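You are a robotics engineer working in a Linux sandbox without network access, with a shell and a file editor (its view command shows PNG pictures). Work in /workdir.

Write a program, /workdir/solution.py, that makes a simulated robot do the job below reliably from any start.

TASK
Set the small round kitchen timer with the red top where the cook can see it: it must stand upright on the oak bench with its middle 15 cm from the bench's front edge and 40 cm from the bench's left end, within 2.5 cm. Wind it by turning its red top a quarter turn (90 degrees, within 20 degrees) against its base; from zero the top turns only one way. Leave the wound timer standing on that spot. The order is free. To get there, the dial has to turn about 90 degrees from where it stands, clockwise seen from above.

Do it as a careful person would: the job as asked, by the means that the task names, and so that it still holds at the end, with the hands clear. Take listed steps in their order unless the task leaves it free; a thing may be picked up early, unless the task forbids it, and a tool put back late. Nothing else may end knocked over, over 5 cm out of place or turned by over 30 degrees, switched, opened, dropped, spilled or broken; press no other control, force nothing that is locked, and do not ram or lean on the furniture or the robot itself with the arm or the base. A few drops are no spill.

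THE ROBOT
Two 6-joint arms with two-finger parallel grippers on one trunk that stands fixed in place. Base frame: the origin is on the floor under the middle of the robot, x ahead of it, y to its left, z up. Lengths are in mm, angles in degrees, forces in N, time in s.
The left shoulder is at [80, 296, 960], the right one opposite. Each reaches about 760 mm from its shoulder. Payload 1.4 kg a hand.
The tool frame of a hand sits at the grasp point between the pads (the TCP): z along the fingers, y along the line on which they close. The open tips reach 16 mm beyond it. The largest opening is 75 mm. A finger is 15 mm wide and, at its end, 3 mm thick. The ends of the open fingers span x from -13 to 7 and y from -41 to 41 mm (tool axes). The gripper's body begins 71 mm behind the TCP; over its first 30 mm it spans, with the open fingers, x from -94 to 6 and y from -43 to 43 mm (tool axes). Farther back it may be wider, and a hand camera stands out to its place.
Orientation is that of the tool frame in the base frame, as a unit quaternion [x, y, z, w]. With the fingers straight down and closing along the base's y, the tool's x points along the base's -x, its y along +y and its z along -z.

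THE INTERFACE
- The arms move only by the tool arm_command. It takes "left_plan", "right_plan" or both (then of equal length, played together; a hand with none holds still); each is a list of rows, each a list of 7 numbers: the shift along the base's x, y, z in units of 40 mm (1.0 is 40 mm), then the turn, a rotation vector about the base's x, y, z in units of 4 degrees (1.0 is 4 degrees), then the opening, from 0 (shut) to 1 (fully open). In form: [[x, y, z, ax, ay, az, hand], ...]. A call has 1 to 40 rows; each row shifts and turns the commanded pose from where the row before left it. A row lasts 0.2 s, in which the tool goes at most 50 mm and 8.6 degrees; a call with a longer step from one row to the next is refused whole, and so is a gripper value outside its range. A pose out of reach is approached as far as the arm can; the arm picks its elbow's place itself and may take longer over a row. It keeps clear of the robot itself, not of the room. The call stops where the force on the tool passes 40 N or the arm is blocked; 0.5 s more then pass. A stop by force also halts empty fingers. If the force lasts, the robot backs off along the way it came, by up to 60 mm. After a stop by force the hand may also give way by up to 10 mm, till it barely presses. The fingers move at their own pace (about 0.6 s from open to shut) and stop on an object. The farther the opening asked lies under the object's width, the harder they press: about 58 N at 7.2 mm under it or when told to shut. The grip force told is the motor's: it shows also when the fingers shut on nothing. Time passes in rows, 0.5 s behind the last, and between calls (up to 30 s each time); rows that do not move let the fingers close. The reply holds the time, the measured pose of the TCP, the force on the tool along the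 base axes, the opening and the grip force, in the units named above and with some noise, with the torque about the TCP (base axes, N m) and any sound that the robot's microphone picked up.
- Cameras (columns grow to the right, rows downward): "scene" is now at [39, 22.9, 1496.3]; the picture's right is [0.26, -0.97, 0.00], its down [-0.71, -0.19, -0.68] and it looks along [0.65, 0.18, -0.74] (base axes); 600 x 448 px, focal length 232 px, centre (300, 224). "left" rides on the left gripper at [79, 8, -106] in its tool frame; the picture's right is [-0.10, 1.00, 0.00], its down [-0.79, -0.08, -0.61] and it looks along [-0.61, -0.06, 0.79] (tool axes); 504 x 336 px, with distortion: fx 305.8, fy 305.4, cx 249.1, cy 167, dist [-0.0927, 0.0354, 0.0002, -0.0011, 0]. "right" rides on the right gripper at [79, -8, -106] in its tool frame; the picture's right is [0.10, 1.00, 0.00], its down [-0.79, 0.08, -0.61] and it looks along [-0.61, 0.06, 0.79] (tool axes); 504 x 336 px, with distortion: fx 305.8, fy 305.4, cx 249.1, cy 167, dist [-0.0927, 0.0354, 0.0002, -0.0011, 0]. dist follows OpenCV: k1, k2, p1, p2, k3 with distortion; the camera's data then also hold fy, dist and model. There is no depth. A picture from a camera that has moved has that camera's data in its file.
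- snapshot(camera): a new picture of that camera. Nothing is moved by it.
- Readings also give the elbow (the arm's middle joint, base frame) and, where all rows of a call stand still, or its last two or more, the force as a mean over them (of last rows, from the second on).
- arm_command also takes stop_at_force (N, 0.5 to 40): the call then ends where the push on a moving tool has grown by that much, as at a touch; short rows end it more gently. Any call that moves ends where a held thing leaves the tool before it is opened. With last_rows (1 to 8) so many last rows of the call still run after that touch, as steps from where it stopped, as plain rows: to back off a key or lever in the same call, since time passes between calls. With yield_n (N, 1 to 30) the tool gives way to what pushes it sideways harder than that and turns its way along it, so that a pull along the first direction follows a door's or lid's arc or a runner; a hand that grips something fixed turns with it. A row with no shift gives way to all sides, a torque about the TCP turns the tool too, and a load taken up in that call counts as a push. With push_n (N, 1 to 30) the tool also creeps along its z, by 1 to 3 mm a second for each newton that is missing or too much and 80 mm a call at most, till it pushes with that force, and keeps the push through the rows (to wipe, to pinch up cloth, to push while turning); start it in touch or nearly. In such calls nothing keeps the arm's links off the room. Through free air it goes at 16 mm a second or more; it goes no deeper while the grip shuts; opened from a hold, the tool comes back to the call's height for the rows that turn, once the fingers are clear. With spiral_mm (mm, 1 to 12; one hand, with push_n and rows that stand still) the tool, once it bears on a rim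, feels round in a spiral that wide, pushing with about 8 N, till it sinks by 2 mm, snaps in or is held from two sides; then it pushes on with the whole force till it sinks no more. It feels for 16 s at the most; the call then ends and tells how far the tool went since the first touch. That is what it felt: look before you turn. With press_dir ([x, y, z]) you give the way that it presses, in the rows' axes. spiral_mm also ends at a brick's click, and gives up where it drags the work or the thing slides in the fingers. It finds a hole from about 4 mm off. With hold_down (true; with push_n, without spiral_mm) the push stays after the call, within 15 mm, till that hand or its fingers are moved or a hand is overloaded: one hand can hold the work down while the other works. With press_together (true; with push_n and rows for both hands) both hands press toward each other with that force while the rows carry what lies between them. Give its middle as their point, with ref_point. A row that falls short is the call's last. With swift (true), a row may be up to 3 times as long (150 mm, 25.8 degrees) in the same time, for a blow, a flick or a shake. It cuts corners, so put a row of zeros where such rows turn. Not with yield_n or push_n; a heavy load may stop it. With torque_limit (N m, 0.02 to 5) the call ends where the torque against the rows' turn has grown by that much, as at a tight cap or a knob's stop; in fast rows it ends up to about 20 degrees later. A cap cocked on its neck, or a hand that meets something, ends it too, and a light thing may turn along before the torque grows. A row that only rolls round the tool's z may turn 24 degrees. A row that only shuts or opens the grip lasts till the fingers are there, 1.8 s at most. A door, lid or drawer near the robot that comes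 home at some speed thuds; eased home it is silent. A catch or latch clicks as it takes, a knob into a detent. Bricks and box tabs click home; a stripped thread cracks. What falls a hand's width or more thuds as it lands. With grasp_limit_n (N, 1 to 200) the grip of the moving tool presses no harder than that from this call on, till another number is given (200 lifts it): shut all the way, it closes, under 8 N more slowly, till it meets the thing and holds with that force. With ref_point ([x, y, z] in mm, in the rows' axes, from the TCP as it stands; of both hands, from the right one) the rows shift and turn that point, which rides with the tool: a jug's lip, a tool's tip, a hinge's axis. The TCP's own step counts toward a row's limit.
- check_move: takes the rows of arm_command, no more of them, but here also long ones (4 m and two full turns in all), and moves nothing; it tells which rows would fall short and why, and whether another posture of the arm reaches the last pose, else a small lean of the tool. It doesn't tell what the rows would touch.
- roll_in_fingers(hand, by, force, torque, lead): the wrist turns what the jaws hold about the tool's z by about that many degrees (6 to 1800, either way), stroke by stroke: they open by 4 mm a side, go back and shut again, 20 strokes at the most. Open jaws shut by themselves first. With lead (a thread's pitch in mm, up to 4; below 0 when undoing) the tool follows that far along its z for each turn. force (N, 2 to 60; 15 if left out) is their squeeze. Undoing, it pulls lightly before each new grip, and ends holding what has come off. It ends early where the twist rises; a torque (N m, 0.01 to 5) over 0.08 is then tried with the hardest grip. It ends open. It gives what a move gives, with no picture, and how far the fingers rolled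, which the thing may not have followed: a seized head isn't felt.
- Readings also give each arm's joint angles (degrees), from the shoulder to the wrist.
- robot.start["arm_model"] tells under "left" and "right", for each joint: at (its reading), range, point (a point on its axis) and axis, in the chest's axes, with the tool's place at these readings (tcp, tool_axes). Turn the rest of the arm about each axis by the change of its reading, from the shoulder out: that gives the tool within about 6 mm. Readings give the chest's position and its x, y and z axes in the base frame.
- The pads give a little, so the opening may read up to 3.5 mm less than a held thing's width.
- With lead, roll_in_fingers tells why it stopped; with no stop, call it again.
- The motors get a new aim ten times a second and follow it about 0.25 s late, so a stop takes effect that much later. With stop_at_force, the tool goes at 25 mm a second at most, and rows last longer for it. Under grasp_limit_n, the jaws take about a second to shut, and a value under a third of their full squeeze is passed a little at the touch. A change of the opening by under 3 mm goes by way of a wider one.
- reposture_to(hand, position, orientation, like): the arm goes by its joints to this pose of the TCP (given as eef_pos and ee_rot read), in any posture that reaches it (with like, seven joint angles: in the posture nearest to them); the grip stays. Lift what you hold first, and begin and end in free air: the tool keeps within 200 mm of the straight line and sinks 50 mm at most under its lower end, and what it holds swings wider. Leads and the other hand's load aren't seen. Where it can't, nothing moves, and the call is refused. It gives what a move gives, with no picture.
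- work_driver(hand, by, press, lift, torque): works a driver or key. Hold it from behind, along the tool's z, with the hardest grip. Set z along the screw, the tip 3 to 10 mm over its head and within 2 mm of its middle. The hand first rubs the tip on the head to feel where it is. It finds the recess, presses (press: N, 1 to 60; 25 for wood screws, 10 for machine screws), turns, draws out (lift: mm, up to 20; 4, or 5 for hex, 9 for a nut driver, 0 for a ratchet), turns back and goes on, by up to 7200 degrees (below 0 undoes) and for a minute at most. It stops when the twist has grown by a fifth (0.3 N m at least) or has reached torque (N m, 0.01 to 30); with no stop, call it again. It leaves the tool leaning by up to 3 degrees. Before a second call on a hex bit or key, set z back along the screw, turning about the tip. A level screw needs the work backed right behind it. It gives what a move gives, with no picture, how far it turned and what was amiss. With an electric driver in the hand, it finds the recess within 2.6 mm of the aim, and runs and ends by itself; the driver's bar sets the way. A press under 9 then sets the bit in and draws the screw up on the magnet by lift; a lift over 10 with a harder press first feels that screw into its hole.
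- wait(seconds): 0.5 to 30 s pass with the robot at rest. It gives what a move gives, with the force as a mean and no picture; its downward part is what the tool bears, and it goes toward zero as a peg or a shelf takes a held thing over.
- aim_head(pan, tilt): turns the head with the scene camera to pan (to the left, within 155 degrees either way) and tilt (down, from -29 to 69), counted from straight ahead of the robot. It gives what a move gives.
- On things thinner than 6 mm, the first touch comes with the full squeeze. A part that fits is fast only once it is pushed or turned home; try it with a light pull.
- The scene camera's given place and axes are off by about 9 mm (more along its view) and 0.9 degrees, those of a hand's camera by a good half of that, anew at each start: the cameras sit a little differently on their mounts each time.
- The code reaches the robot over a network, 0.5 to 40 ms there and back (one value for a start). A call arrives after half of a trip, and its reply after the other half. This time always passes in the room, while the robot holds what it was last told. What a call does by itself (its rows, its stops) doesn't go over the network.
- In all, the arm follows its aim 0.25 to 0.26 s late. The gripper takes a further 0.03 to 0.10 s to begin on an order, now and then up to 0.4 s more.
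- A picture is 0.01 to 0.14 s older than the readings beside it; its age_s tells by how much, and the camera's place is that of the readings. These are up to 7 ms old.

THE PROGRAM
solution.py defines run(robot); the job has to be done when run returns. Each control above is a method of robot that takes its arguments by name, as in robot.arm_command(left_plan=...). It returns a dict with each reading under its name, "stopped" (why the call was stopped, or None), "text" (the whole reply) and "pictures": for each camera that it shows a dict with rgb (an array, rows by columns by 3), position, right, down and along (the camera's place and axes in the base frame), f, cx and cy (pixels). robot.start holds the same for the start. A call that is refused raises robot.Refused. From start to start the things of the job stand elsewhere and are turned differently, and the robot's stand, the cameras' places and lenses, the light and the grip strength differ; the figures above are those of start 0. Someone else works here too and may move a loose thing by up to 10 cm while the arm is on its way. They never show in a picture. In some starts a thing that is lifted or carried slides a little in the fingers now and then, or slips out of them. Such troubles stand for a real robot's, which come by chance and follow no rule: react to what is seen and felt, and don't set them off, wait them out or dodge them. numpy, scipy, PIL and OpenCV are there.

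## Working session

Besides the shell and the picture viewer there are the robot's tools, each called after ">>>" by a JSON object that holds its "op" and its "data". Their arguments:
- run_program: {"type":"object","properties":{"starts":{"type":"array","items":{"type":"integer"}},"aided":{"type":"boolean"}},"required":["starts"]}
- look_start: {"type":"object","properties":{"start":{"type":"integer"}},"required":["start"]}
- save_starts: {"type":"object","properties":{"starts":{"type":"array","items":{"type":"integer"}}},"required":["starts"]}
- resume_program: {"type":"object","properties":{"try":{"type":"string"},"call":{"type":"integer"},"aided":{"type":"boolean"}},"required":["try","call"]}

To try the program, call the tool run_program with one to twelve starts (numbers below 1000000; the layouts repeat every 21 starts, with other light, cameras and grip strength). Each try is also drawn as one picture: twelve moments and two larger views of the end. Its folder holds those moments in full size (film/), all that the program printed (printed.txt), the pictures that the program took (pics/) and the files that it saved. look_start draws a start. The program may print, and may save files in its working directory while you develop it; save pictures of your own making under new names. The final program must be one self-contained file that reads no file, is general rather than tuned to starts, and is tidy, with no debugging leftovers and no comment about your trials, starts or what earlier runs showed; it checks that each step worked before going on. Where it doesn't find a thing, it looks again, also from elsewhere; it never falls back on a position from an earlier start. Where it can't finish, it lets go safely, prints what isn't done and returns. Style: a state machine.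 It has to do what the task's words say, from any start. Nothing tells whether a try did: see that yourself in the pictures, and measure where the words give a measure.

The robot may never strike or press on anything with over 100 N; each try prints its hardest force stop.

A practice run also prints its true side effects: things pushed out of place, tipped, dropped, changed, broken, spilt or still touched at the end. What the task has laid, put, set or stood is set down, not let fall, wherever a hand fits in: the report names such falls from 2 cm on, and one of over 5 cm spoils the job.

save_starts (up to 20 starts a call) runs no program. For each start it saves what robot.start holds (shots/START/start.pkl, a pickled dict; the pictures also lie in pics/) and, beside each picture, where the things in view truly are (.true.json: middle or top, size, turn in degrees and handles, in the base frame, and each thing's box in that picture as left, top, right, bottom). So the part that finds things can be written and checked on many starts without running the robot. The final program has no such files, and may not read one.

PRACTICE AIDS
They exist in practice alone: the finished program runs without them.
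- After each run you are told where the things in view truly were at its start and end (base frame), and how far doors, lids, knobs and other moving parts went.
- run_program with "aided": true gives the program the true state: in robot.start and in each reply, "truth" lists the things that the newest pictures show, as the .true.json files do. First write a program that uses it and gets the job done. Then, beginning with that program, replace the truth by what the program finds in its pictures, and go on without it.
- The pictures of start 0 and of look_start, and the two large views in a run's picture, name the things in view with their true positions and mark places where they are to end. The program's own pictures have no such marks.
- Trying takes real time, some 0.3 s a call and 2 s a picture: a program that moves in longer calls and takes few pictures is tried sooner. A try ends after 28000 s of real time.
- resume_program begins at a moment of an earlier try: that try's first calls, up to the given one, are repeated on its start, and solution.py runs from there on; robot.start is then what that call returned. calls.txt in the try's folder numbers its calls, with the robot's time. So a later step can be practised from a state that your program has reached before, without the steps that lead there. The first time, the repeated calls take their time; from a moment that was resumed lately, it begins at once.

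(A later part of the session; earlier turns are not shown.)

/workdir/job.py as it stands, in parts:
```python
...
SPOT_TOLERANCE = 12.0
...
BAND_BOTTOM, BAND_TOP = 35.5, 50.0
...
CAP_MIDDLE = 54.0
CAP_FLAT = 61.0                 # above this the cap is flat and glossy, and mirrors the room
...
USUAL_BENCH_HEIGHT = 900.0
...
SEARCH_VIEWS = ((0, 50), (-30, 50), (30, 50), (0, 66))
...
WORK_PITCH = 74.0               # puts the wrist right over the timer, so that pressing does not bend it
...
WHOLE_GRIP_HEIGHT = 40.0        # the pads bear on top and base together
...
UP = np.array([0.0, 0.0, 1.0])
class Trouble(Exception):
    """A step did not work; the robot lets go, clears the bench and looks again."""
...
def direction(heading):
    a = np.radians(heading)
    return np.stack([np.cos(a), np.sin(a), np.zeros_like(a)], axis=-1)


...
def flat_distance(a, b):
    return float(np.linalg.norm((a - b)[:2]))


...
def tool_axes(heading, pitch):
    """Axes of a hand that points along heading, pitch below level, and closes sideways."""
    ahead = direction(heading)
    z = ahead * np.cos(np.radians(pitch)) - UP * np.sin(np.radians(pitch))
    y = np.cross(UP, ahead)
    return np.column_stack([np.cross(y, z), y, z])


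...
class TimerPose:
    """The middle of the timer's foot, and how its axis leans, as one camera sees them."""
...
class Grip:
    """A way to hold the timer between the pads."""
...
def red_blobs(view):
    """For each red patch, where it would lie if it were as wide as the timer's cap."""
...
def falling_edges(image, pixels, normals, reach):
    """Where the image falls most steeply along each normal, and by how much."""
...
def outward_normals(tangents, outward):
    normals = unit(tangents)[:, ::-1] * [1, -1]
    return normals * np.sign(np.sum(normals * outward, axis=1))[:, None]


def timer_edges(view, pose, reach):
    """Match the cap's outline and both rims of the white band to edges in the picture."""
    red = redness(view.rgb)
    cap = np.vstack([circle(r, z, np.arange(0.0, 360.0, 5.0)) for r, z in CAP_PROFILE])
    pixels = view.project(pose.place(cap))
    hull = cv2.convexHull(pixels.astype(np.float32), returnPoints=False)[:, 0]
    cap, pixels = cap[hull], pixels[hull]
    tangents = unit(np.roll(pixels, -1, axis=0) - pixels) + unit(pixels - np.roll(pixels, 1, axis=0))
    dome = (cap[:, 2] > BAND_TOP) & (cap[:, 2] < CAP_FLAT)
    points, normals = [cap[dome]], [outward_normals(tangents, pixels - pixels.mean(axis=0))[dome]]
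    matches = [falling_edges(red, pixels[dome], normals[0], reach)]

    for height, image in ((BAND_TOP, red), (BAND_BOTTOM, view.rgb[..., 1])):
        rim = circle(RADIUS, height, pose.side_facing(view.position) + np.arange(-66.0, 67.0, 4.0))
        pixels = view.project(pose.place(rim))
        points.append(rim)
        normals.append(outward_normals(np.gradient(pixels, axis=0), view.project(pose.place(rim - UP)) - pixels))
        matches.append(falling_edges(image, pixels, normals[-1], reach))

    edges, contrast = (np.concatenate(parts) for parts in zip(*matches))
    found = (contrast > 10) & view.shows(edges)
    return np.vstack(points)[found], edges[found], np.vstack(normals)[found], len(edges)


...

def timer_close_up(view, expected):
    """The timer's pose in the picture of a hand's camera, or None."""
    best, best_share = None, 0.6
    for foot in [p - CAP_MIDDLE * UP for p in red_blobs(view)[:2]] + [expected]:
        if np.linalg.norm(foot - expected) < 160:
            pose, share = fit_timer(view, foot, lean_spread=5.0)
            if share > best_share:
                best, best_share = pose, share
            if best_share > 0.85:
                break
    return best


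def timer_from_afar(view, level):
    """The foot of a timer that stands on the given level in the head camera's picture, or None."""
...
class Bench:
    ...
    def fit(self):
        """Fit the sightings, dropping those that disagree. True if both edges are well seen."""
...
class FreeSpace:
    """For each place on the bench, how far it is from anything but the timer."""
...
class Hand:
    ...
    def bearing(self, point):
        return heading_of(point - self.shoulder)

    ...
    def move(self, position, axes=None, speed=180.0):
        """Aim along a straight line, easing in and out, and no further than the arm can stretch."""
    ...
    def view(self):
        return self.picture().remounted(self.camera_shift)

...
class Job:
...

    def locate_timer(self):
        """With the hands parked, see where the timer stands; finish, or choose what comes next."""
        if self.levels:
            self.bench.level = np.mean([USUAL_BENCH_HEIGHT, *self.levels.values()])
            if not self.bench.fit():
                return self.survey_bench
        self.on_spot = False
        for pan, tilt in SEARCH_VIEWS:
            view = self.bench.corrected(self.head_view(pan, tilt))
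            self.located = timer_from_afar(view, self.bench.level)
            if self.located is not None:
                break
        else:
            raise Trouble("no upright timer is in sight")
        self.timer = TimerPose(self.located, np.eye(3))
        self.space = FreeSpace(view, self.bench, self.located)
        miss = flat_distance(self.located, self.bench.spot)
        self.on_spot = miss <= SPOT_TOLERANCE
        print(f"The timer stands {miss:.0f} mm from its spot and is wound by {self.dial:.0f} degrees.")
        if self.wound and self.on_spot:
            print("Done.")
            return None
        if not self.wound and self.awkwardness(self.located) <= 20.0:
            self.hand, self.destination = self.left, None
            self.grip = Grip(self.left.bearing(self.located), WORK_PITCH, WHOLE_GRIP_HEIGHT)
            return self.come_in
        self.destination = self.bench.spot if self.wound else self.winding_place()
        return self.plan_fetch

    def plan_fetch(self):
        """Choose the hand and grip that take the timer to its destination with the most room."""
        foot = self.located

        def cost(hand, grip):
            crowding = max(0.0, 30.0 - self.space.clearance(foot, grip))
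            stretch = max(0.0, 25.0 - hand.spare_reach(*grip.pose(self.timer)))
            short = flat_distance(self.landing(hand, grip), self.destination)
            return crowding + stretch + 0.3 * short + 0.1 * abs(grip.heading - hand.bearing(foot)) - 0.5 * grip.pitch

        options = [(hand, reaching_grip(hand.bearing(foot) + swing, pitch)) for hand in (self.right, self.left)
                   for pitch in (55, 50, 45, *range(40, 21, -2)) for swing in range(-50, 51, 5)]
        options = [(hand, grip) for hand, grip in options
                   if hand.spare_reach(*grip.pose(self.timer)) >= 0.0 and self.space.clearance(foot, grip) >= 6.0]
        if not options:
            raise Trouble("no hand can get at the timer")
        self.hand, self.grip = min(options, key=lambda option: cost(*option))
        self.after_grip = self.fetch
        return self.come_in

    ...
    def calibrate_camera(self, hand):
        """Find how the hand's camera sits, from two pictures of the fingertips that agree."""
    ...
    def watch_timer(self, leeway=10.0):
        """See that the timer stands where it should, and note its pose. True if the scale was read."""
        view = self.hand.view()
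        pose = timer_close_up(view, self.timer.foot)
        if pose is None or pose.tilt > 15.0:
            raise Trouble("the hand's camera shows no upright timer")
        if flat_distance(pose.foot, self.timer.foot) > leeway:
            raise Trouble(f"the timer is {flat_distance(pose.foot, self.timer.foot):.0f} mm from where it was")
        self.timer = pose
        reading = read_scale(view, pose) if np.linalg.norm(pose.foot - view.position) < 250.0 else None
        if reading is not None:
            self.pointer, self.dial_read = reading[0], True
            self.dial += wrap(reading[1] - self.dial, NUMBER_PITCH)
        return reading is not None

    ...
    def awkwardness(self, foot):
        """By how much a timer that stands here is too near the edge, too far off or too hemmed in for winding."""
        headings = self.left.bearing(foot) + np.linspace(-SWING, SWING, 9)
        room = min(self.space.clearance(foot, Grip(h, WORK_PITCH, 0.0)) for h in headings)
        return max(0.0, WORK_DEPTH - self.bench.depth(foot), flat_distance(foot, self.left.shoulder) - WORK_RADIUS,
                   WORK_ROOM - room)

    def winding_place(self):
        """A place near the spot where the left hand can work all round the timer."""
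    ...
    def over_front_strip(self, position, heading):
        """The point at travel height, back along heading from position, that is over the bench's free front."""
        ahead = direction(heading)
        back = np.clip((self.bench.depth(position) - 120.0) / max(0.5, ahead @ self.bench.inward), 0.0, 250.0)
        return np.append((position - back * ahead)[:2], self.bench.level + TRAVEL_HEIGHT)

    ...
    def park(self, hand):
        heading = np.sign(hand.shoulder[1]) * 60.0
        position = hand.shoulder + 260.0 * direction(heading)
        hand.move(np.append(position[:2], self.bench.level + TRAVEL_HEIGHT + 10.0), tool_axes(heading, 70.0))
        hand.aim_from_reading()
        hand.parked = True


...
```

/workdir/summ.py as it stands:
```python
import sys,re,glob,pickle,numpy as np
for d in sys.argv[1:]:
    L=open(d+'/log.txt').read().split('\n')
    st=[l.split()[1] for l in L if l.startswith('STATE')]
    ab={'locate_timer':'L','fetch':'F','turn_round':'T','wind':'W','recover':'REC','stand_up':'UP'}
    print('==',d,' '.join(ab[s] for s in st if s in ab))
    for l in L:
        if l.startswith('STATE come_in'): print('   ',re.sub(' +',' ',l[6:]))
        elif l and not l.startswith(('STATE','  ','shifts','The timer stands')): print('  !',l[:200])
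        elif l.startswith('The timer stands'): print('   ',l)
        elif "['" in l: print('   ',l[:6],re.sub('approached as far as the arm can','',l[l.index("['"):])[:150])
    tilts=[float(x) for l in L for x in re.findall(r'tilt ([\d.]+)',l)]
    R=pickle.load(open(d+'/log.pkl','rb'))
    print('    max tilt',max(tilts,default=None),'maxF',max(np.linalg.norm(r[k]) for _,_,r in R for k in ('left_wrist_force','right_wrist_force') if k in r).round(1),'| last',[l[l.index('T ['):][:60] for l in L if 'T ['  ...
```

>>> {"op": "run_program", "data": {"starts": [25,26,30,32,33,34,36,40,41], "aided": true}}

```text
start 25: the program ran to its end; ended at 159 s after 149 calls; force stops 0; side effects: none; picture: runs/013_start25/film.png
truly, at the start (base frame, mm): kitchen timer middle [628.0, -268.0, 921.0], turned 162.0 degrees; oak bench middle [720.0, -370.0, 887.0], turned -90.0 degrees; dial middle [628.0, -268.0, 952.0], turned to 0.0 degrees (shut 0.0, open 355.0); top drawer middle [567.0, -350.0, 779.0], slid to 0.0 (shut 0.0, open 475.0); second drawer middle [567.0, -350.0, 635.0], slid to 0.0 (shut 0.0, open 475.0); kettle switch middle [673.0, 303.0, 942.0], turned to 0.0 degrees (shut 0.0, open 14.0); bench cupboard door middle [369.0, 237.0, 510.0], turned to 0.0 degrees (shut 0.0, open 108.0)
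truly, at the end (base frame, mm): kitchen timer middle [494.0, 145.0, 921.0], turned -109.0 degrees; oak bench middle [720.0, -370.0, 887.0], turned -90.0 degrees; dial middle [494.0, 145.0, 952.0], turned to 90.4 degrees (shut 0.0, open 355.0)
truly, parts that move: dial turns from 0 (shut) to 355 (open) degrees: 0 at the start, 0 to 93.7 on the way, 90.4 at the end; top drawer slides from 0 (shut) to 475 (open) mm: 0 at the start, 0 to 0 on the way, 0 at the end; second drawer slides from 0 (shut) to 475 (open) mm: 0 at the start, 0 to 0 on the way, 0 at the end; kettle switch turns from 0 (shut) to 14 (open) degrees: 0 at the start, 0 to 0 on the way, 0 at the end; bench cupboard door turns from 0 (shut) to 108 (open) degrees: 0 at the start, 0 to 0 on the way, 0 at the end; pepper mill head turns from 0 (shut) to 360 (open) degrees: -0 at the start, -0 to -0 on the way, -0 at the end; kitchen scale tare button slides from 0 (shut) to 2 (open) mm: -0 at the start, -0 to -0 on the way, -0 at the end; toaster browning dial turns from 0 (shut) to 250 (open) degrees: 100 at the start, 100 to 100 on the way, 100 at the end

start 26: the program ran to its end; ended at 175 s after 156 calls; force stops 0; side effects: none; picture: runs/013_start26/film.png
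truly, at the start (base frame, mm): kitchen timer middle [640.0, -272.0, 921.0], turned 27.0 degrees; oak bench middle [720.0, -370.0, 887.0], turned -90.0 degrees; dial middle [640.0, -272.0, 952.0], turned to 0.0 degrees (shut 0.0, open 355.0); top drawer middle [567.0, -350.0, 779.0], slid to 0.0 (shut 0.0, open 475.0); second drawer middle [567.0, -350.0, 635.0], slid to 0.0 (shut 0.0, open 475.0); kettle switch middle [673.0, 303.0, 942.0], turned to 0.0 degrees (shut 0.0, open 14.0); bench cupboard door middle [369.0, 237.0, 510.0], turned to 0.0 degrees (shut 0.0, open 108.0)
truly, at the end (base frame, mm): kitchen timer middle [493.0, 139.0, 921.0], turned -115.0 degrees; oak bench middle [720.0, -370.0, 887.0], turned -90.0 degrees; dial middle [493.0, 139.0, 952.0], turned to 90.7 degrees (shut 0.0, open 355.0)
truly, parts that move: dial turns from 0 (shut) to 355 (open) degrees: 0 at the start, 0 to 94.2 on the way, 90.7 at the end; top drawer slides from 0 (shut) to 475 (open) mm: 0 at the start, 0 to 0 on the way, 0 at the end; second drawer slides from 0 (shut) to 475 (open) mm: 0 at the start, 0 to 0 on the way, 0 at the end; kettle switch turns from 0 (shut) to 14 (open) degrees: 0 at the start, 0 to 0 on the way, 0 at the end; bench cupboard door turns from 0 (shut) to 108 (open) degrees: 0 at the start, 0 to 0 on the way, 0 at the end; kitchen scale tare button slides from 0 (shut) to 2 (open) mm: -0 at the start, -0 to -0 on the way, -0 at the end; pepper mill head turns from 0 (shut) to 360 (open) degrees: -0 at the start, -0 to -0 on the way, -0 at the end; toaster browning dial turns from 0 (shut) to 250 (open) degrees: 100 at the start, 100 to 100 on the way, 100 at the end

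start 30: the program ran to its end; ended at 139 s after 132 calls; force stops 0; side effects: none; picture: runs/013_start30/film.png
truly, at the start (base frame, mm): kitchen timer middle [520.0, -180.0, 921.0], turned -90.0 degrees; oak bench middle [720.0, -370.0, 887.0], turned -90.0 degrees; dial middle [520.0, -180.0, 952.0], turned to 0.0 degrees (shut 0.0, open 355.0); top drawer middle [567.0, -350.0, 779.0], slid to 0.0 (shut 0.0, open 475.0); second drawer middle [567.0, -350.0, 635.0], slid to 0.0 (shut 0.0, open 475.0); pepper mill middle [650.0, -300.0, 981.0], turned -90.0 degrees; bench cupboard door middle [369.0, 237.0, 510.0], turned to 0.0 degrees (shut 0.0, open 108.0); kettle switch middle [673.0, 303.0, 942.0], turned to 0.0 degrees (shut 0.0, open 14.0); toaster browning dial middle [652.0, 50.0, 942.0], turned to 100.0 degrees (shut 0.0, open 250.0); kitchen scale tare button middle [619.0, -626.0, 923.0], slid to -0.0 (shut 0.0, open 2.0); pepper mill head middle [650.0, -300.0, 1087.0], turned to -0.0 degrees (shut 0.0, open 360.0)
truly, at the end (base frame, mm): kitchen timer middle [492.0, 142.0, 921.0], turned -108.0 degrees; oak bench middle [720.0, -370.0, 887.0], turned -90.0 degrees; dial middle [492.0, 142.0, 952.0], turned to 90.1 degrees (shut 0.0, open 355.0)
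truly, parts that move: dial turns from 0 (shut) to 355 (open) degrees: 0 at the start, 0 to 94.4 on the way, 90.1 at the end; top drawer slides from 0 (shut) to 475 (open) mm: 0 at the start, 0 to 0 on the way, 0 at the end; second drawer slides from 0 (shut) to 475 (open) mm: 0 at the start, 0 to 0 on the way, 0 at the end; bench cupboard door turns from 0 (shut) to 108 (open) degrees: 0 at the start, 0 to 0 on the way, 0 at the end; kettle switch turns from 0 (shut) to 14 (open) degrees: 0 at the start, 0 to 0 on the way, 0 at the end; toaster browning dial turns from 0 (shut) to 250 (open) degrees: 100 at the start, 100 to 100 on the way, 100 at the end; kitchen scale tare button slides from 0 (shut) to 2 (open) mm: -0 at the start, -0 to -0 on the way, -0 at the end; pepper mill head turns from 0 (shut) to 360 (open) degrees: -0 at the start, -0 to -0 on the way, -0 at the end

start 32: the program ran to its end; ended at 119 s after 109 calls; force stops 0; side effects: none; picture: runs/013_start32/film.png
truly, at the start (base frame, mm): kitchen timer middle [608.0, -242.0, 921.0], turned -174.0 degrees; oak bench middle [670.0, -370.0, 887.0], turned -90.0 degrees; dial middle [608.0, -242.0, 952.0], turned to 0.0 degrees (shut 0.0, open 355.0); kettle switch middle [623.0, 303.0, 942.0], turned to 0.0 degrees (shut 0.0, open 14.0); top drawer middle [517.0, -350.0, 779.0], slid to 0.0 (shut 0.0, open 475.0); toaster browning dial middle [602.0, 50.0, 942.0], turned to 100.0 degrees (shut 0.0, open 250.0); kettle middle [720.0, 327.0, 1018.0], turned -90.0 degrees; kettle lid middle [721.0, 355.0, 1119.0], turned to -0.0 degrees (shut 0.0, open 82.0); kettle base middle [720.0, 358.0, 915.0], turned -90.0 degrees
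truly, at the end (base frame, mm): kitchen timer middle [443.0, 139.0, 921.0], turned -130.0 degrees; oak bench middle [670.0, -370.0, 887.0], turned -90.0 degrees; dial middle [443.0, 139.0, 952.0], turned to 90.5 degrees (shut 0.0, open 355.0); kitchen scale tare button middle [569.0, -626.0, 923.0], slid to -0.0 (shut 0.0, open 2.0); dishwasher power button middle [312.0, -855.0, 771.0], slid to -0.0 (shut 0.0, open 2.0)
truly, parts that move: dial turns from 0 (shut) to 355 (open) degrees: 0 at the start, 0 to 93.9 on the way, 90.5 at the end; kettle switch turns from 0 (shut) to 14 (open) degrees: 0 at the start, 0 to 0 on the way, 0 at the end; top drawer slides from 0 (shut) to 475 (open) mm: 0 at the start, 0 to 0 on the way, 0 at the end; toaster browning dial turns from 0 (shut) to 250 (open) degrees: 100 at the start, 100 to 100 on the way, 100 at the end; kettle lid turns from 0 (shut) to 82 (open) degrees: -0 at the start, -0 to -0 on the way, -0 at the end; kitchen scale tare button slides from 0 (shut) to 2 (open) mm: -0 at the start, -0 to -0 on the way, -0 at the end; second drawer slides from 0 (shut) to 475 (open) mm: 0 at the start, 0 to 0 on the way, 0 at the end; pepper mill head turns from 0 (shut) to 360 (open) degrees: -0 at the start, -0 to -0 on the way, -0 at the end

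start 33: the program ran to its end; ended at 178 s after 164 calls; force stops 0; side effects: none; picture: runs/013_start33/film.png
truly, at the start (base frame, mm): kitchen timer middle [550.0, -43.0, 921.0], turned 9.0 degrees; oak bench middle [670.0, -320.0, 887.0], turned -90.0 degrees; dial middle [550.0, -43.0, 952.0], turned to 0.0 degrees (shut 0.0, open 355.0); kettle switch middle [623.0, 353.0, 942.0], turned to 0.0 degrees (shut 0.0, open 14.0); kitchen scale tare button middle [569.0, -576.0, 923.0], slid to -0.0 (shut 0.0, open 2.0); toaster browning dial middle [602.0, 100.0, 942.0], turned to 100.0 degrees (shut 0.0, open 250.0); top drawer middle [517.0, -300.0, 779.0], slid to 0.0 (shut 0.0, open 475.0); kettle middle [720.0, 377.0, 1018.0], turned -90.0 degrees; dishwasher power button middle [312.0, -805.0, 771.0], slid to -0.0 (shut 0.0, open 2.0); kettle lid middle [721.0, 405.0, 1119.0], turned to -0.0 degrees (shut 0.0, open 82.0); toaster lever middle [711.0, 130.0, 1030.0], slid to -0.0 (shut 0.0, open 76.0); mug middle [605.0, -700.0, 951.0], turned -110.0 degrees; kettle base middle [720.0, 408.0, 915.0], turned -90.0 degrees; kitchen scale middle [660.0, -530.0, 913.0], turned -96.0 degrees
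truly, at the end (base frame, mm): kitchen timer middle [442.0, 192.0, 921.0], turned -115.0 degrees; oak bench middle [670.0, -320.0, 887.0], turned -90.0 degrees; dial middle [442.0, 192.0, 952.0], turned to 89.5 degrees (shut 0.0, open 355.0); kitchen scale tare button middle [569.0, -576.0, 923.0], slid to -0.0 (shut 0.0, open 2.0); dishwasher power button middle [312.0, -805.0, 771.0], slid to -0.0 (shut 0.0, open 2.0); dishwasher program dial middle [303.0, -865.0, 777.0], turned to 0.0 degrees (shut 0.0, open 240.0)
truly, parts that move: dial turns from 0 (shut) to 355 (open) degrees: 0 at the start, 0 to 93.8 on the way, 89.5 at the end; kettle switch turns from 0 (shut) to 14 (open) degrees: 0 at the start, 0 to 0 on the way, 0 at the end; kitchen scale tare button slides from 0 (shut) to 2 (open) mm: -0 at the start, -0 to -0 on the way, -0 at the end; toaster browning dial turns from 0 (shut) to 250 (open) degrees: 100 at the start, 100 to 100 on the way, 100 at the end; top drawer slides from 0 (shut) to 475 (open) mm: 0 at the start, 0 to 0 on the way, 0 at the end; dishwasher power button slides from 0 (shut) to 2 (open) mm: -0 at the start, -0 to -0 on the way, -0 at the end; kettle lid turns from 0 (shut) to 82 (open) degrees: -0 at the start, -0 to -0 on the way, -0 at the end; toaster lever slides from 0 (shut) to 76 (open) mm: -0 at the start, -0 to -0 on the way, -0 at the end

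start 34: the program ran to its end; ended at 159 s after 141 calls; force stops 0; side effects: none; picture: runs/013_start34/film.png
truly, at the start (base frame, mm): kitchen timer middle [621.0, -146.0, 921.0], turned 72.0 degrees; oak bench middle [720.0, -370.0, 887.0], turned -90.0 degrees; dial middle [621.0, -146.0, 952.0], turned to 0.0 degrees (shut 0.0, open 355.0); top drawer middle [567.0, -350.0, 779.0], slid to 0.0 (shut 0.0, open 475.0); second drawer middle [567.0, -350.0, 635.0], slid to 0.0 (shut 0.0, open 475.0); bench cupboard door middle [369.0, 237.0, 510.0], turned to 0.0 degrees (shut 0.0, open 108.0); kettle switch middle [673.0, 303.0, 942.0], turned to 0.0 degrees (shut 0.0, open 14.0); toaster browning dial middle [652.0, 50.0, 942.0], turned to 100.0 degrees (shut 0.0, open 250.0)
truly, at the end (base frame, mm): kitchen timer middle [497.0, 137.0, 921.0], turned -124.0 degrees; oak bench middle [720.0, -370.0, 887.0], turned -90.0 degrees; dial middle [497.0, 137.0, 952.0], turned to 90.6 degrees (shut 0.0, open 355.0); kitchen scale tare button middle [619.0, -626.0, 923.0], slid to -0.0 (shut 0.0, open 2.0)
truly, parts that move: dial turns from 0 (shut) to 355 (open) degrees: 0 at the start, 0 to 94.1 on the way, 90.6 at the end; top drawer slides from 0 (shut) to 475 (open) mm: 0 at the start, 0 to 0 on the way, 0 at the end; second drawer slides from 0 (shut) to 475 (open) mm: 0 at the start, 0 to 0 on the way, 0 at the end; bench cupboard door turns from 0 (shut) to 108 (open) degrees: 0 at the start, 0 to 0 on the way, 0 at the end; kettle switch turns from 0 (shut) to 14 (open) degrees: 0 at the start, 0 to 0 on the way, 0 at the end; toaster browning dial turns from 0 (shut) to 250 (open) degrees: 100 at the start, 100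 to 100 on the way, 100 at the end; kitchen scale tare button slides from 0 (shut) to 2 (open) mm: -0 at the start, -0 to -0 on the way, -0 at the end; pepper mill head turns from 0 (shut) to 360 (open) degrees: -0 at the start, -0 to -0 on the way, -0 at the end

start 36: the program ran to its end; ended at 138 s after 120 calls; force stops 0; side effects: none; picture: runs/013_start36/film.png
truly, at the start (base frame, mm): kitchen timer middle [606.0, -110.0, 921.0], turned 154.0 degrees; oak bench middle [670.0, -320.0, 887.0], turned -90.0 degrees; dial middle [606.0, -110.0, 952.0], turned to 0.0 degrees (shut 0.0, open 355.0); kettle switch middle [623.0, 353.0, 942.0], turned to 0.0 degrees (shut 0.0, open 14.0); toaster cancel button middle [605.0, 160.0, 942.0], slid to -0.0 (shut 0.0, open 2.0); toaster browning dial middle [602.0, 100.0, 942.0], turned to 100.0 degrees (shut 0.0, open 250.0); kitchen scale tare button middle [569.0, -576.0, 923.0], slid to -0.0 (shut 0.0, open 2.0); top drawer middle [517.0, -300.0, 779.0], slid to 0.0 (shut 0.0, open 475.0); kettle middle [720.0, 377.0, 1018.0], turned -90.0 degrees; kettle lid middle [721.0, 405.0, 1119.0], turned to -0.0 degrees (shut 0.0, open 82.0); toaster lever middle [711.0, 130.0, 1030.0], slid to -0.0 (shut 0.0, open 76.0); kettle base middle [720.0, 408.0, 915.0], turned -90.0 degrees; kitchen scale middle [660.0, -530.0, 913.0], turned -96.0 degrees; mug middle [605.0, -700.0, 951.0], turned -110.0 degrees
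truly, at the end (base frame, mm): kitchen timer middle [443.0, 192.0, 921.0], turned -109.0 degrees; oak bench middle [670.0, -320.0, 887.0], turned -90.0 degrees; dial middle [443.0, 192.0, 952.0], turned to 92.6 degrees (shut 0.0, open 355.0); kitchen scale tare button middle [569.0, -576.0, 923.0], slid to -0.0 (shut 0.0, open 2.0); dishwasher power button middle [312.0, -805.0, 771.0], slid to -0.0 (shut 0.0, open 2.0); dishwasher program dial middle [303.0, -865.0, 777.0], turned to 0.0 degrees (shut 0.0, open 240.0)
truly, parts that move: dial turns from 0 (shut) to 355 (open) degrees: 0 at the start, 0 to 93.8 on the way, 92.6 at the end; kettle switch turns from 0 (shut) to 14 (open) degrees: 0 at the start, 0 to 0 on the way, 0 at the end; toaster cancel button slides from 0 (shut) to 2 (open) mm: -0 at the start, -0 to -0 on the way, -0 at the end; toaster browning dial turns from 0 (shut) to 250 (open) degrees: 100 at the start, 100 to 100 on the way, 100 at the end; kitchen scale tare button slides from 0 (shut) to 2 (open) mm: -0 at the start, -0 to -0 on the way, -0 at the end; top drawer slides from 0 (shut) to 475 (open) mm: 0 at the start, 0 to 0 on the way, 0 at the end; kettle lid turns from 0 (shut) to 82 (open) degrees: -0 at the start, -0 to -0 on the way, -0 at the end; toaster lever slides from 0 (shut) to 76 (open) mm: -0 at the start, -0 to -0 on the way, -0 at the end

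start 40: the program ran to its end; ended at 112 s after 91 calls; force stops 0; side effects: none; picture: runs/013_start40/film.png
truly, at the start (base frame, mm): kitchen timer middle [574.0, -39.0, 921.0], turned -148.0 degrees; oak bench middle [670.0, -320.0, 887.0], turned -90.0 degrees; dial middle [574.0, -39.0, 952.0], turned to 0.0 degrees (shut 0.0, open 355.0); kettle switch middle [623.0, 353.0, 942.0], turned to 0.0 degrees (shut 0.0, open 14.0); toaster cancel button middle [605.0, 160.0, 942.0], slid to -0.0 (shut 0.0, open 2.0); kitchen scale tare button middle [569.0, -576.0, 923.0], slid to -0.0 (shut 0.0, open 2.0); toaster browning dial middle [602.0, 100.0, 942.0], turned to 100.0 degrees (shut 0.0, open 250.0); top drawer middle [517.0, -300.0, 779.0], slid to 0.0 (shut 0.0, open 475.0); kettle middle [720.0, 377.0, 1018.0], turned -90.0 degrees; kettle lid middle [721.0, 405.0, 1119.0], turned to -0.0 degrees (shut 0.0, open 82.0); toaster lever middle [711.0, 130.0, 1030.0], slid to -0.0 (shut 0.0, open 76.0); kettle base middle [720.0, 408.0, 915.0], turned -90.0 degrees; kitchen scale middle [660.0, -530.0, 913.0], turned -96.0 degrees; mug middle [605.0, -700.0, 951.0], turned -110.0 degrees
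truly, at the end (base frame, mm): kitchen timer middle [447.0, 191.0, 921.0], turned -117.0 degrees; oak bench middle [670.0, -320.0, 887.0], turned -90.0 degrees; dial middle [447.0, 191.0, 952.0], turned to 92.4 degrees (shut 0.0, open 355.0); kitchen scale tare button middle [569.0, -576.0, 923.0], slid to -0.0 (shut 0.0, open 2.0); dishwasher power button middle [312.0, -805.0, 771.0], slid to -0.0 (shut 0.0, open 2.0); dishwasher program dial middle [303.0, -865.0, 777.0], turned to 0.0 degrees (shut 0.0, open 240.0)
truly, parts that move: dial turns from 0 (shut) to 355 (open) degrees: 0 at the start, 0 to 93.6 on the way, 92.4 at the end; kettle switch turns from 0 (shut) to 14 (open) degrees: 0 at the start, 0 to 0 on the way, 0 at the end; toaster cancel button slides from 0 (shut) to 2 (open) mm: -0 at the start, -0 to -0 on the way, -0 at the end; kitchen scale tare button slides from 0 (shut) to 2 (open) mm: -0 at the start, -0 to -0 on the way, -0 at the end; toaster browning dial turns from 0 (shut) to 250 (open) degrees: 100 at the start, 100 to 100 on the way, 100 at the end; top drawer slides from 0 (shut) to 475 (open) mm: 0 at the start, 0 to 0 on the way, 0 at the end; kettle lid turns from 0 (shut) to 82 (open) degrees: -0 at the start, -0 to -0 on the way, -0 at the end; toaster lever slides from 0 (shut) to 76 (open) mm: -0 at the start, -0 to -0 on the way, -0 at the end

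start 41: the program ran to its end; ended at 116 s after 104 calls; force stops 0; side effects: none; picture: runs/013_start41/film.png
truly, at the start (base frame, mm): kitchen timer middle [592.0, -186.0, 921.0], turned -128.0 degrees; oak bench middle [720.0, -370.0, 887.0], turned -90.0 degrees; dial middle [592.0, -186.0, 952.0], turned to 0.0 degrees (shut 0.0, open 355.0); top drawer middle [567.0, -350.0, 779.0], slid to 0.0 (shut 0.0, open 475.0); second drawer middle [567.0, -350.0, 635.0], slid to 0.0 (shut 0.0, open 475.0); kettle switch middle [673.0, 303.0, 942.0], turned to 0.0 degrees (shut 0.0, open 14.0); bench cupboard door middle [369.0, 237.0, 510.0], turned to 0.0 degrees (shut 0.0, open 108.0)
truly, at the end (base frame, mm): kitchen timer middle [495.0, 141.0, 921.0], turned -92.0 degrees; oak bench middle [720.0, -370.0, 887.0], turned -90.0 degrees; dial middle [495.0, 141.0, 952.0], turned to 90.1 degrees (shut 0.0, open 355.0)
truly, parts that move: dial turns from 0 (shut) to 355 (open) degrees: 0 at the start, 0 to 93.5 on the way, 90.1 at the end; top drawer slides from 0 (shut) to 475 (open) mm: 0 at the start, 0 to 0 on the way, 0 at the end; second drawer slides from 0 (shut) to 475 (open) mm: 0 at the start, 0 to 0 on the way, 0 at the end; kettle switch turns from 0 (shut) to 14 (open) degrees: 0 at the start, 0 to 0 on the way, 0 at the end; bench cupboard door turns from 0 (shut) to 108 (open) degrees: 0 at the start, 0 to 0 on the way, 0 at the end; pepper mill head turns from 0 (shut) to 360 (open) degrees: -0 at the start, -0 to -0 on the way, -0 at the end; kitchen scale tare button slides from 0 (shut) to 2 (open) mm: -0 at the start, -0 to -0 on the way, -0 at the end; toaster browning dial turns from 0 (shut) to 250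 (open) degrees: 100 at the start, 100 to 100 on the way, 100 at the end
```

```bash
cd /workdir && python3 summ.py runs/013_start* | grep -v "The timer stands" | cut -c1-170; cp job.py job_v2.py
```

```text
== runs/013_start25 L REC L F L T W L F L
    come_in [ 2.9 45. 40. 2. ] right
  ! come_in: the timer is 55 mm from where it was
    come_in [ 4.4 45. 40. 2. ] right
    come_in [-15.4 74. 40. 3. ] left
    come_in [-15.7 55. 40. 2. ] left
  ! Done.
    max tilt 5.0 maxF 11.3 | last ['T [494, 145, 921] yaw -109 tilt 0 dial 90.4'] ['spot [492.5 141.2 901.3] d']
== runs/013_start26 L F L T T W L F L
    come_in [ 2.6 50. 40. 2. ] right
    come_in [-22.2 74. 40. 3. ] left
    come_in [-22.4 55. 40. 2. ] left
  ! Done.
    max tilt 3.0 maxF 17.1 | last ['T [493, 139, 921] yaw -115 tilt 0 dial 90.7'] ['spot [494.5 140.3 904.6] d']
== runs/013_start30 L F L T W L F L
    come_in [14.5 45. 40. 2. ] right
    come_in [-17.8 74. 40. 3. ] left
    come_in [-17. 55. 40. 2.] left
  ! Done.
    max tilt 3.0 maxF 13.8 | last ['T [492, 142, 921] yaw -108 tilt 0 dial 90.1'] ['spot [491.5 141.2 901.8] d']
== runs/013_start32 L F L W L F L
    come_in [ 5.6 50. 40. 2. ] right
    come_in [-22.5 74. 40. 3. ] left
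    come_in [-23. 55. 40. 2.] left
  ! Done.
    max tilt 3.0 maxF 11.6 | last ['T [443, 139, 921] yaw -130 tilt 0 dial 90.5'] ['spot [442.7 137.1 904.1] d']
== runs/013_start33 L F L T REC L T W L F L
    come_in [-35. 45. 40. 2.] left
    come_in [-14.9 74. 40. 3. ] left
      #71  ['stopped in row 9 (left hand): the held thing left the tool; the commanded pose is now the measured one']
  ! turn_round: the left arm was stopped: stopped in row 9 (left hand): the held thing left the tool; the commanded pose is now the measured one
    come_in [-18.7 74. 40. 3. ] left
    come_in [-19.7 55. 40. 2. ] left
  ! Done.
    max tilt 3.0 maxF 12.6 | last ['T [442, 192, 921] yaw -115 tilt 0 dial 89.5'] ['spot [444.1 189.8 900.4] d']
== runs/013_start34 L F L T W L F L
    come_in [15.3 45. 40. 2. ] right
    come_in [-18.8 74. 40. 3. ] left
    come_in [-18.2 55. 40. 2. ] left
  ! Done.
    max tilt 4.0 maxF 17.9 | last ['T [497, 137, 921] yaw -124 tilt 0 dial 90.6'] ['spot [491.4 138.  907.6] d']
== runs/013_start36 L REC L F L T W L
    come_in [19.1 40. 40. 2. ] right
  ! close_in: the timer is 140 mm from where it was
    come_in [13.3 40. 40. 2. ] right
    come_in [-15.3 74. 40. 3. ] left
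  ! Done.
    max tilt 3.0 maxF 15.1 | last ['T [443, 192, 921] yaw -109 tilt 0 dial 92.6'] ['spot [441.1 189.7 903.9] d']
== runs/013_start40 L REC L F L W L
    come_in [26.8 40. 40. 2. ] right
  ! close_in: the hand's camera shows no upright timer
    come_in [20.4 40. 40. 2. ] right
    come_in [-15.8 74. 40. 3. ] left
  ! Done.
    max tilt 3.0 maxF 11.3 | last ['T [447, 191, 921] yaw -117 tilt 0 dial 92.4'] ['spot [441.1 188.5 903.9] d']
== runs/013_start41 L F L W L F L
    come_in [11.7 45. 40. 2. ] right
    come_in [-17.8 74. 40. 3. ] left
    come_in [-18.2 55. 40. 2. ] left
  ! Done.
    max tilt 4.0 maxF 18.2 | last ['T [495, 141, 921] yaw -92 tilt 0 dial 90.1'] ['spot [492.1 135.5 905.6] d']
```

```bash
cd /workdir && for s in 36 40; do awk '/STATE come_in/{f=1} /STATE fetch/{exit} f' runs/013_start$s/log.txt | cut -c1-200 | head -24; echo; done; grep -n -B6 -A14 "held thing" runs/013_start33/log.txt | head -24 | cut -c1-200
```

```text
STATE come_in [19.1 40.  40.   2. ] right
  #17 19.2 r rows 12 aim [ 282.9 -299.8 1010. ] err [-4.   1.6  0.1] F [-3.3, -1.6, -4.7] gap 74.7   
  #19 21.4 r rows 8 aim [ 413.  -177.2 1030. ] err [-0.1 -1.3  5.5] F [0.3, -0.4, 2.5] gap 74.7   
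  #20 22.9 r rows 5 aim [ 520.5 -139.9 1020. ] err [-2.9 -0.7  0.7] F [-5.0, -2.0, -1.8] gap 74.7   
  #21 SEE [ 609.4 -100.9  909.4] lean [2.7 0.7] off [101.5   6.7 -71.3] read False ptr None dial 0.0 
  #22 24.3 r rows 4 aim [ 556.  -124.1  999. ] err [-5.2 -0.6  1.7] F [-5.1, -2.2, 0.1] gap 74.7   
  #23 SEE [ 609.8 -104.   908.9] lean [2.9 0.5] off [ 64.2  -1.7 -51.8] read False ptr None dial 0.0 
STATE close_in [19.1 40.  40.   2. ] right
  #24 26.4 r rows 8 aim [ 595.7 -113.2  966.3] err [-4.7  2.   2.9] F [-6.4, -2.2, -1.6] gap 74.7 T [644, -161, 921] yaw 152 tilt 0 dial 0  
close_in: the timer is 140 mm from where it was
STATE recover [19.1 40.  40.   2. ] right
  #26 27.8 r rows 4 aim [ 567.3 -120.3  996. ] err [ 1.6  2.4 -1.4] F [5.9, 1.5, 0.8] gap 74.7   
  #27 29.9 r rows 8 aim [ 413.  -171.8 1030. ] err [1.3 0.7 2.9] F [5.0, 0.2, 2.2] gap 74.7   
  #28 34.2 r rows 19 aim [ 189.8 -525.  1040. ] err [-0.9  2.9  0.4] F [0.3, 3.1, -3.2] gap 74.7   
STATE locate_timer [19.1 40.  40.   2. ] right
The timer stands 409 mm from its spot and is wound by 0 degrees.
  LOC [ 647.1 -161.1  900. ] spot [443.  193.2 900. ] dest [443.  198.2 900. ] mount [  2.   -1.5 -11.2   0.4  -0.3  -0.2] 10 
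STATE plan_fetch [19.1 40.  40.   2. ] right
STATE come_in [13.3 40.  40.   2. ] right
  #31 39.6 r rows 17 aim [ 413.  -216.4 1030. ] err [-1.7 -4.5 -0.4] F [-1.0, -0.4, 0.2] gap 74.7   
  #32 41.5 r rows 7 aim [ 556.2 -182.5 1020. ] err [-1.8 -4.1  2.1] F [-6.5, -2.7, -3.1] gap 74.7   
  #33 SEE [ 647.8 -153.6  909.4] lean [2.7 0.3] off [100.1  10.3 -72.7] read False ptr None dial 0.0 
  #34 42.9 r rows 4 aim [ 592.3 -171.2  999. ] err [-3.9 -2.8  1.1] F [-10.3, -0.6, -3.2] gap 74.7   
  #35 SEE [ 647.1 -157.3  909.2] lean [2.8 0.4] off [ 62.8   1.  -50.9] read False ptr None dial 0.0 

STATE come_in [26.8 40.  40.   2. ] right
  #17 19.7 r rows 12 aim [ 283.1 -299.9 1010. ] err [-4.3 -2.6 -1.1] F [-1.9, -0.2, -2.1] gap 74.9   
  #19 22.3 r rows 10 aim [ 413. -122. 1030.] err [-2.8 -2.4  1.3] F [-1.8, -1.2, 0.1] gap 74.9   
  #20 23.6 r rows 4 aim [ 493.7  -81.3 1020. ] err [-3.2 -2.5  0.9] F [-7.3, -4.3, -3.1] gap 74.9   
  #21 SEE [578.1 -29.5 912.3] lean [4.  0.3] off [103.6   8.  -68.7] read False ptr None dial 0.0 
  #22 25.1 r rows 4 aim [ 527.2  -61.6 1000.6] err [-4.9 -1.6  0.1] F [-6.0, -4.5, -2.8] gap 74.9   
  #23 SEE [577.4 -32.1 911.7] lean [4.  0.4] off [ 64.2   0.6 -49.1] read False ptr None dial 0.0 
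STATE close_in [26.8 40.  40.   2. ] right
  #24 27.3 r rows 8 aim [563.7 -43.3 970.1] err [-5.5 -1.5  1.4] F [-8.7, -4.1, -1.6] gap 74.9 T [637, -84, 921] yaw -147 tilt 0 dial 0  
close_in: the hand's camera shows no upright timer
STATE recover [26.8 40.  40.   2. ] right
  #26 28.7 r rows 4 aim [538.  -56.1 996. ] err [ 2.   0.9 -2.8] F [4.1, 3.6, 1.1] gap 74.9   
  #27 30.6 r rows 7 aim [ 413.  -118.1 1030. ] err [2.5 0.8 0.3] F [3.4, 2.5, 0.6] gap 74.9   
  #28 35.4 r rows 21 aim [ 190.  -525.2 1040. ] err [ 0.5  0.5 -1.1] F [-2.2, 4.0, -4.4] gap 74.9   
STATE locate_timer [26.8 40.  40.   2. ] right
The timer stands 340 mm from its spot and is wound by 0 degrees.
  LOC [640.4 -84.4 900. ] spot [443. 192. 900.] dest [443. 197. 900.] mount [ 0.2  7.   2.9 -1.   0.2 -0.4] 10 
STATE plan_fetch [26.8 40.  40.   2. ] right
STATE come_in [20.4 40.  40.   2. ] right
  #31 41.2 r rows 19 aim [ 413.1 -168.8 1030. ] err [-4.5 -4.3 -2. ] F [-2.8, -1.3, -1.8] gap 74.9   
  #32 43.2 r rows 7 aim [ 552.9 -116.9 1020. ] err [-2.6 -3.3  4.8] F [-5.1, -2.1, -3.8] gap 74.9   
  #33 SEE [641.4 -76.  911.9] lean [3.5 0.1] off [101.8   9.4 -73. ] read False ptr None dial 0.0 
  #34 44.6 r rows 4 aim [ 587.6 -101.5 1000.6] err [-3.7 -1.3  5.6] F [-2.8, -0.9, -0.6] gap 74.9   
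  #35 SEE [640.5 -78.8 911.5] lean [ 4.  -0.1] off [ 62.3   0.5 -54.7] read False ptr None dial 0.0 

69-  #66 SEE [447.9 194.4 902.2] lean [-0.7  1.1] off [-0.7  0.2 -4.4] read False ptr None dial 0.0 
70-  #67 72.4 l rows 3 aim [448.6 186.5 940.9] err [0.4 4.6 5.5] F [2.2, -0.1, 3.0] gap 60.7 T [446, 198, 921] yaw 29 tilt 0 dial 0.3  
71-STATE turn_round [-80.1  74.   40.    3. ] left
72-  #68 SEE [448.5 194.6 901.9] lean [-0.9  1. ] off [-1.   1.  -4.5] read False ptr None dial 0.0 
73-  #69 73.4 l rows 2 aim [449.7 190.8 962.4] err [-3.6  3.2 -1.6] F [-2.9, -0.2, -1.4] gap 60.7 T [442, 200, 936] yaw 29 tilt 1 dial 0.3  
74-  #70 76.6 l rows 13 aim [452.9 193.5 962.3] err [-4.   3.3 -7.8] F [3.0, -1.2, -1.5] gap 59.4 T [437, 197, 929] yaw 94 tilt 2 dial 0.5  
75:  #71 78.9 l rows 13 aim [451.9 198.2 962.2] err [-0.1 -0.2 -0.9] F [7.1, -2.7, 3.4] gap 0.0 T [418, 180, 921] yaw 136 tilt 0 dial 1.3 stopped in row 9 (left hand): the held thing left the tool; th
76:turn_round: the left arm was stopped: stopped in row 9 (left hand): the held thing left the tool; the commanded pose is now the measured one
77-STATE recover [-80.1  74.   40.    3. ] left
78-  #72 81.0 l rows 3 aim [451.8 198.  961.3] err [-0.1 -0.2 -0.4] F [-0.3, -0.6, 0.2] gap 75.0 T [418, 180, 921] yaw 136 tilt 0 dial 1  
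79-  #73 82.1 l rows 3 aim [444.2 194.5 998.2] err [-2.6  2.2 -9. ] F [-1.0, 0.6, -3.3] gap 75.0   
80-  #74 84.5 l rows 9 aim [ 413.4  183.5 1031.8] err [-0.6  2.7 -3.9] F [5.0, -1.3, 3.6] gap 75.0   
81-  #75 88.6 l rows 18 aim [ 189.9  525.2 1041.8] err [-1.5 -1.2 -2.8] F [-0.4, -3.1, -2.0] gap 75.0   
82-STATE locate_timer [-80.1  74.   40.    3. ] left
83-The timer stands 27 mm from its spot and is wound by 0 degrees.
84-  LOC [419.4 178.3 901.1] spot [443.8 189.2 901.1] dest None mount [-2.8  2.3 -0.3  0.   0.6  0.2] 10 
85-STATE come_in [-18.7  74.   40.    3. ] left
86-  #78 93.9 l rows 18 aim [ 400.5  184.7 1031.1] err [-1.3  4.7  2. ] F [-6.3, 2.4, -4.5] gap 75.0   
87-  #79 94.6 l rows 1 aim [ 400.5  184.7 1021.1] err [-0.3  3.7  1.7] F [3.3, -0.9, 3.1] gap 75.0   
88-  #80 SEE [420.3 177.8 900.7] lean [-0.7  0.5] off [ 25.6  -3.4 -82.1] read False ptr None dial 0.0 
89-  #81 95.8 l rows 3 aim [410.4 182.5 990.7] err [-0.2  1.7  6.7] F [1.1, -0.7, 2.0] gap 75.0   
90-  #82 SEE [420.5 179.8 901. ] lean [-0.7  0.6] off [ 14.4  -0.3 -56.4] read False ptr None dial 0.0 
```

```bash
cd /workdir && python3 - <<'EOF'
s=open('job.py').read()
def rep(a,b,n=1):
    global s
    assert s.count(a)==n,(a,s.count(a)); s=s.replace(a,b)
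rep('''    dome = (cap[:, 2] > BAND_TOP) & (cap[:, 2] < CAP_FLAT)
    points, normals = [cap[dome]], [outward_normals(tangents, pixels - pixels.mean(axis=0))[dome]]
    matches = [falling_edges(red, pixels[dome], normals[0], reach)]
''','''    outward = outward_normals(tangents, pixels - pixels.mean(axis=0))
    dome = (cap[:, 2] > BAND_TOP) & (cap[:, 2] < CAP_FLAT)
    points, normals = [cap[dome]], [outward[dome]]
    matches = [[part[dome] for part in falling_edges(red, pixels, outward, reach)]]
''')
rep('''def timer_close_up(view, expected):
    """The timer's pose in the picture of a hand's camera, or None."""
    best, best_share = None, 0.6
    for foot in [p - CAP_MIDDLE * UP for p in red_blobs(view)[:2]] + [expected]:
        if np.linalg.norm(foot - expected) < 160:
''','''def timer_close_up(view, expected, within=160.0):
    """The pose of an upright timer near the expected place in the picture of a hand's camera, or None."""
    best, best_share = None, 0.6
    for foot in [p - CAP_MIDDLE * UP for p in red_blobs(view)[:3]] + [expected]:
        if np.linalg.norm(foot - expected) < within:
''')
rep('''            if share > best_share:
                best, best_share = pose, share
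            if best_share > 0.85:''','''            if share > best_share and pose.tilt < 15.0:
                best, best_share = pose, share
            if best_share > 0.85:''')
rep('''        if pose is None or pose.tilt > 15.0:
''','''        if pose is None:
''')
a=s.index('    def locate_timer'); b=s.index('    def plan_fetch')
s=s[:a]+'''    def locate_timer(self):
        """With the hands parked, see with the head camera where the timer stands."""
        if self.levels:
            self.bench.level = np.mean([USUAL_BENCH_HEIGHT, *self.levels.values()])
            if not self.bench.fit():
                return self.survey_bench
        self.on_spot = False
        for pan, tilt in SEARCH_VIEWS:
            self.located = timer_from_afar(self.overview(pan, tilt), self.bench.level)
            if self.located is not None:
                return self.take_stock
        return self.search_by_hand

    def search_by_hand(self):
        """Look for the timer from the bench's front, with each hand's camera."""
        for hand in (self.right, self.left):
            self.calibrate_camera(hand)
            for heading in (0.0, -35.0, 35.0):
                ahead = np.append((hand.shoulder + 560.0 * direction(heading))[:2], self.bench.level)
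                hand.move(self.over_front_strip(ahead, heading), tool_axes(heading, 60.0))
                pose = timer_close_up(hand.view(), ahead, within=320.0)
                if pose is not None:
                    self.located = np.append(pose.foot[:2], self.bench.level)
                    self.park(hand)
                    return self.take_stock
            self.park(hand)
        raise Trouble("no upright timer is in sight")

    def take_stock(self):
        """See what stands round the timer; finish, or choose what comes next."""
        self.timer = TimerPose(self.located, np.eye(3))
        self.space = FreeSpace(self.overview(*SEARCH_VIEWS[0]), self.bench, self.located)
        miss = flat_distance(self.located, self.bench.spot)
        self.on_spot = miss <= SPOT_TOLERANCE
        print(f"The timer stands {miss:.0f} mm from its spot and is wound by {self.dial:.0f} degrees.")
        if self.wound and self.on_spot:
            print("Done.")
            return None
        if not self.wound and self.awkwardness(self.located) <= 20.0:
            self.hand, self.destination = self.left, None
            self.grip = Grip(self.left.bearing(self.located), WORK_PITCH, WHOLE_GRIP_HEIGHT)
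            return self.come_in
        self.destination = self.bench.spot if self.wound else self.winding_place()
        return self.plan_fetch

'''+s[b:]
open('job.py','w').write(s)
EOF
grep -n "head_view\|camera_shift is None" job.py
```

```text
671:                self.bench.add_view(self.head_view(pan + offset, tilt))
744:        if hand.camera_shift is None:
884:    def head_view(self, pan, tilt):
```

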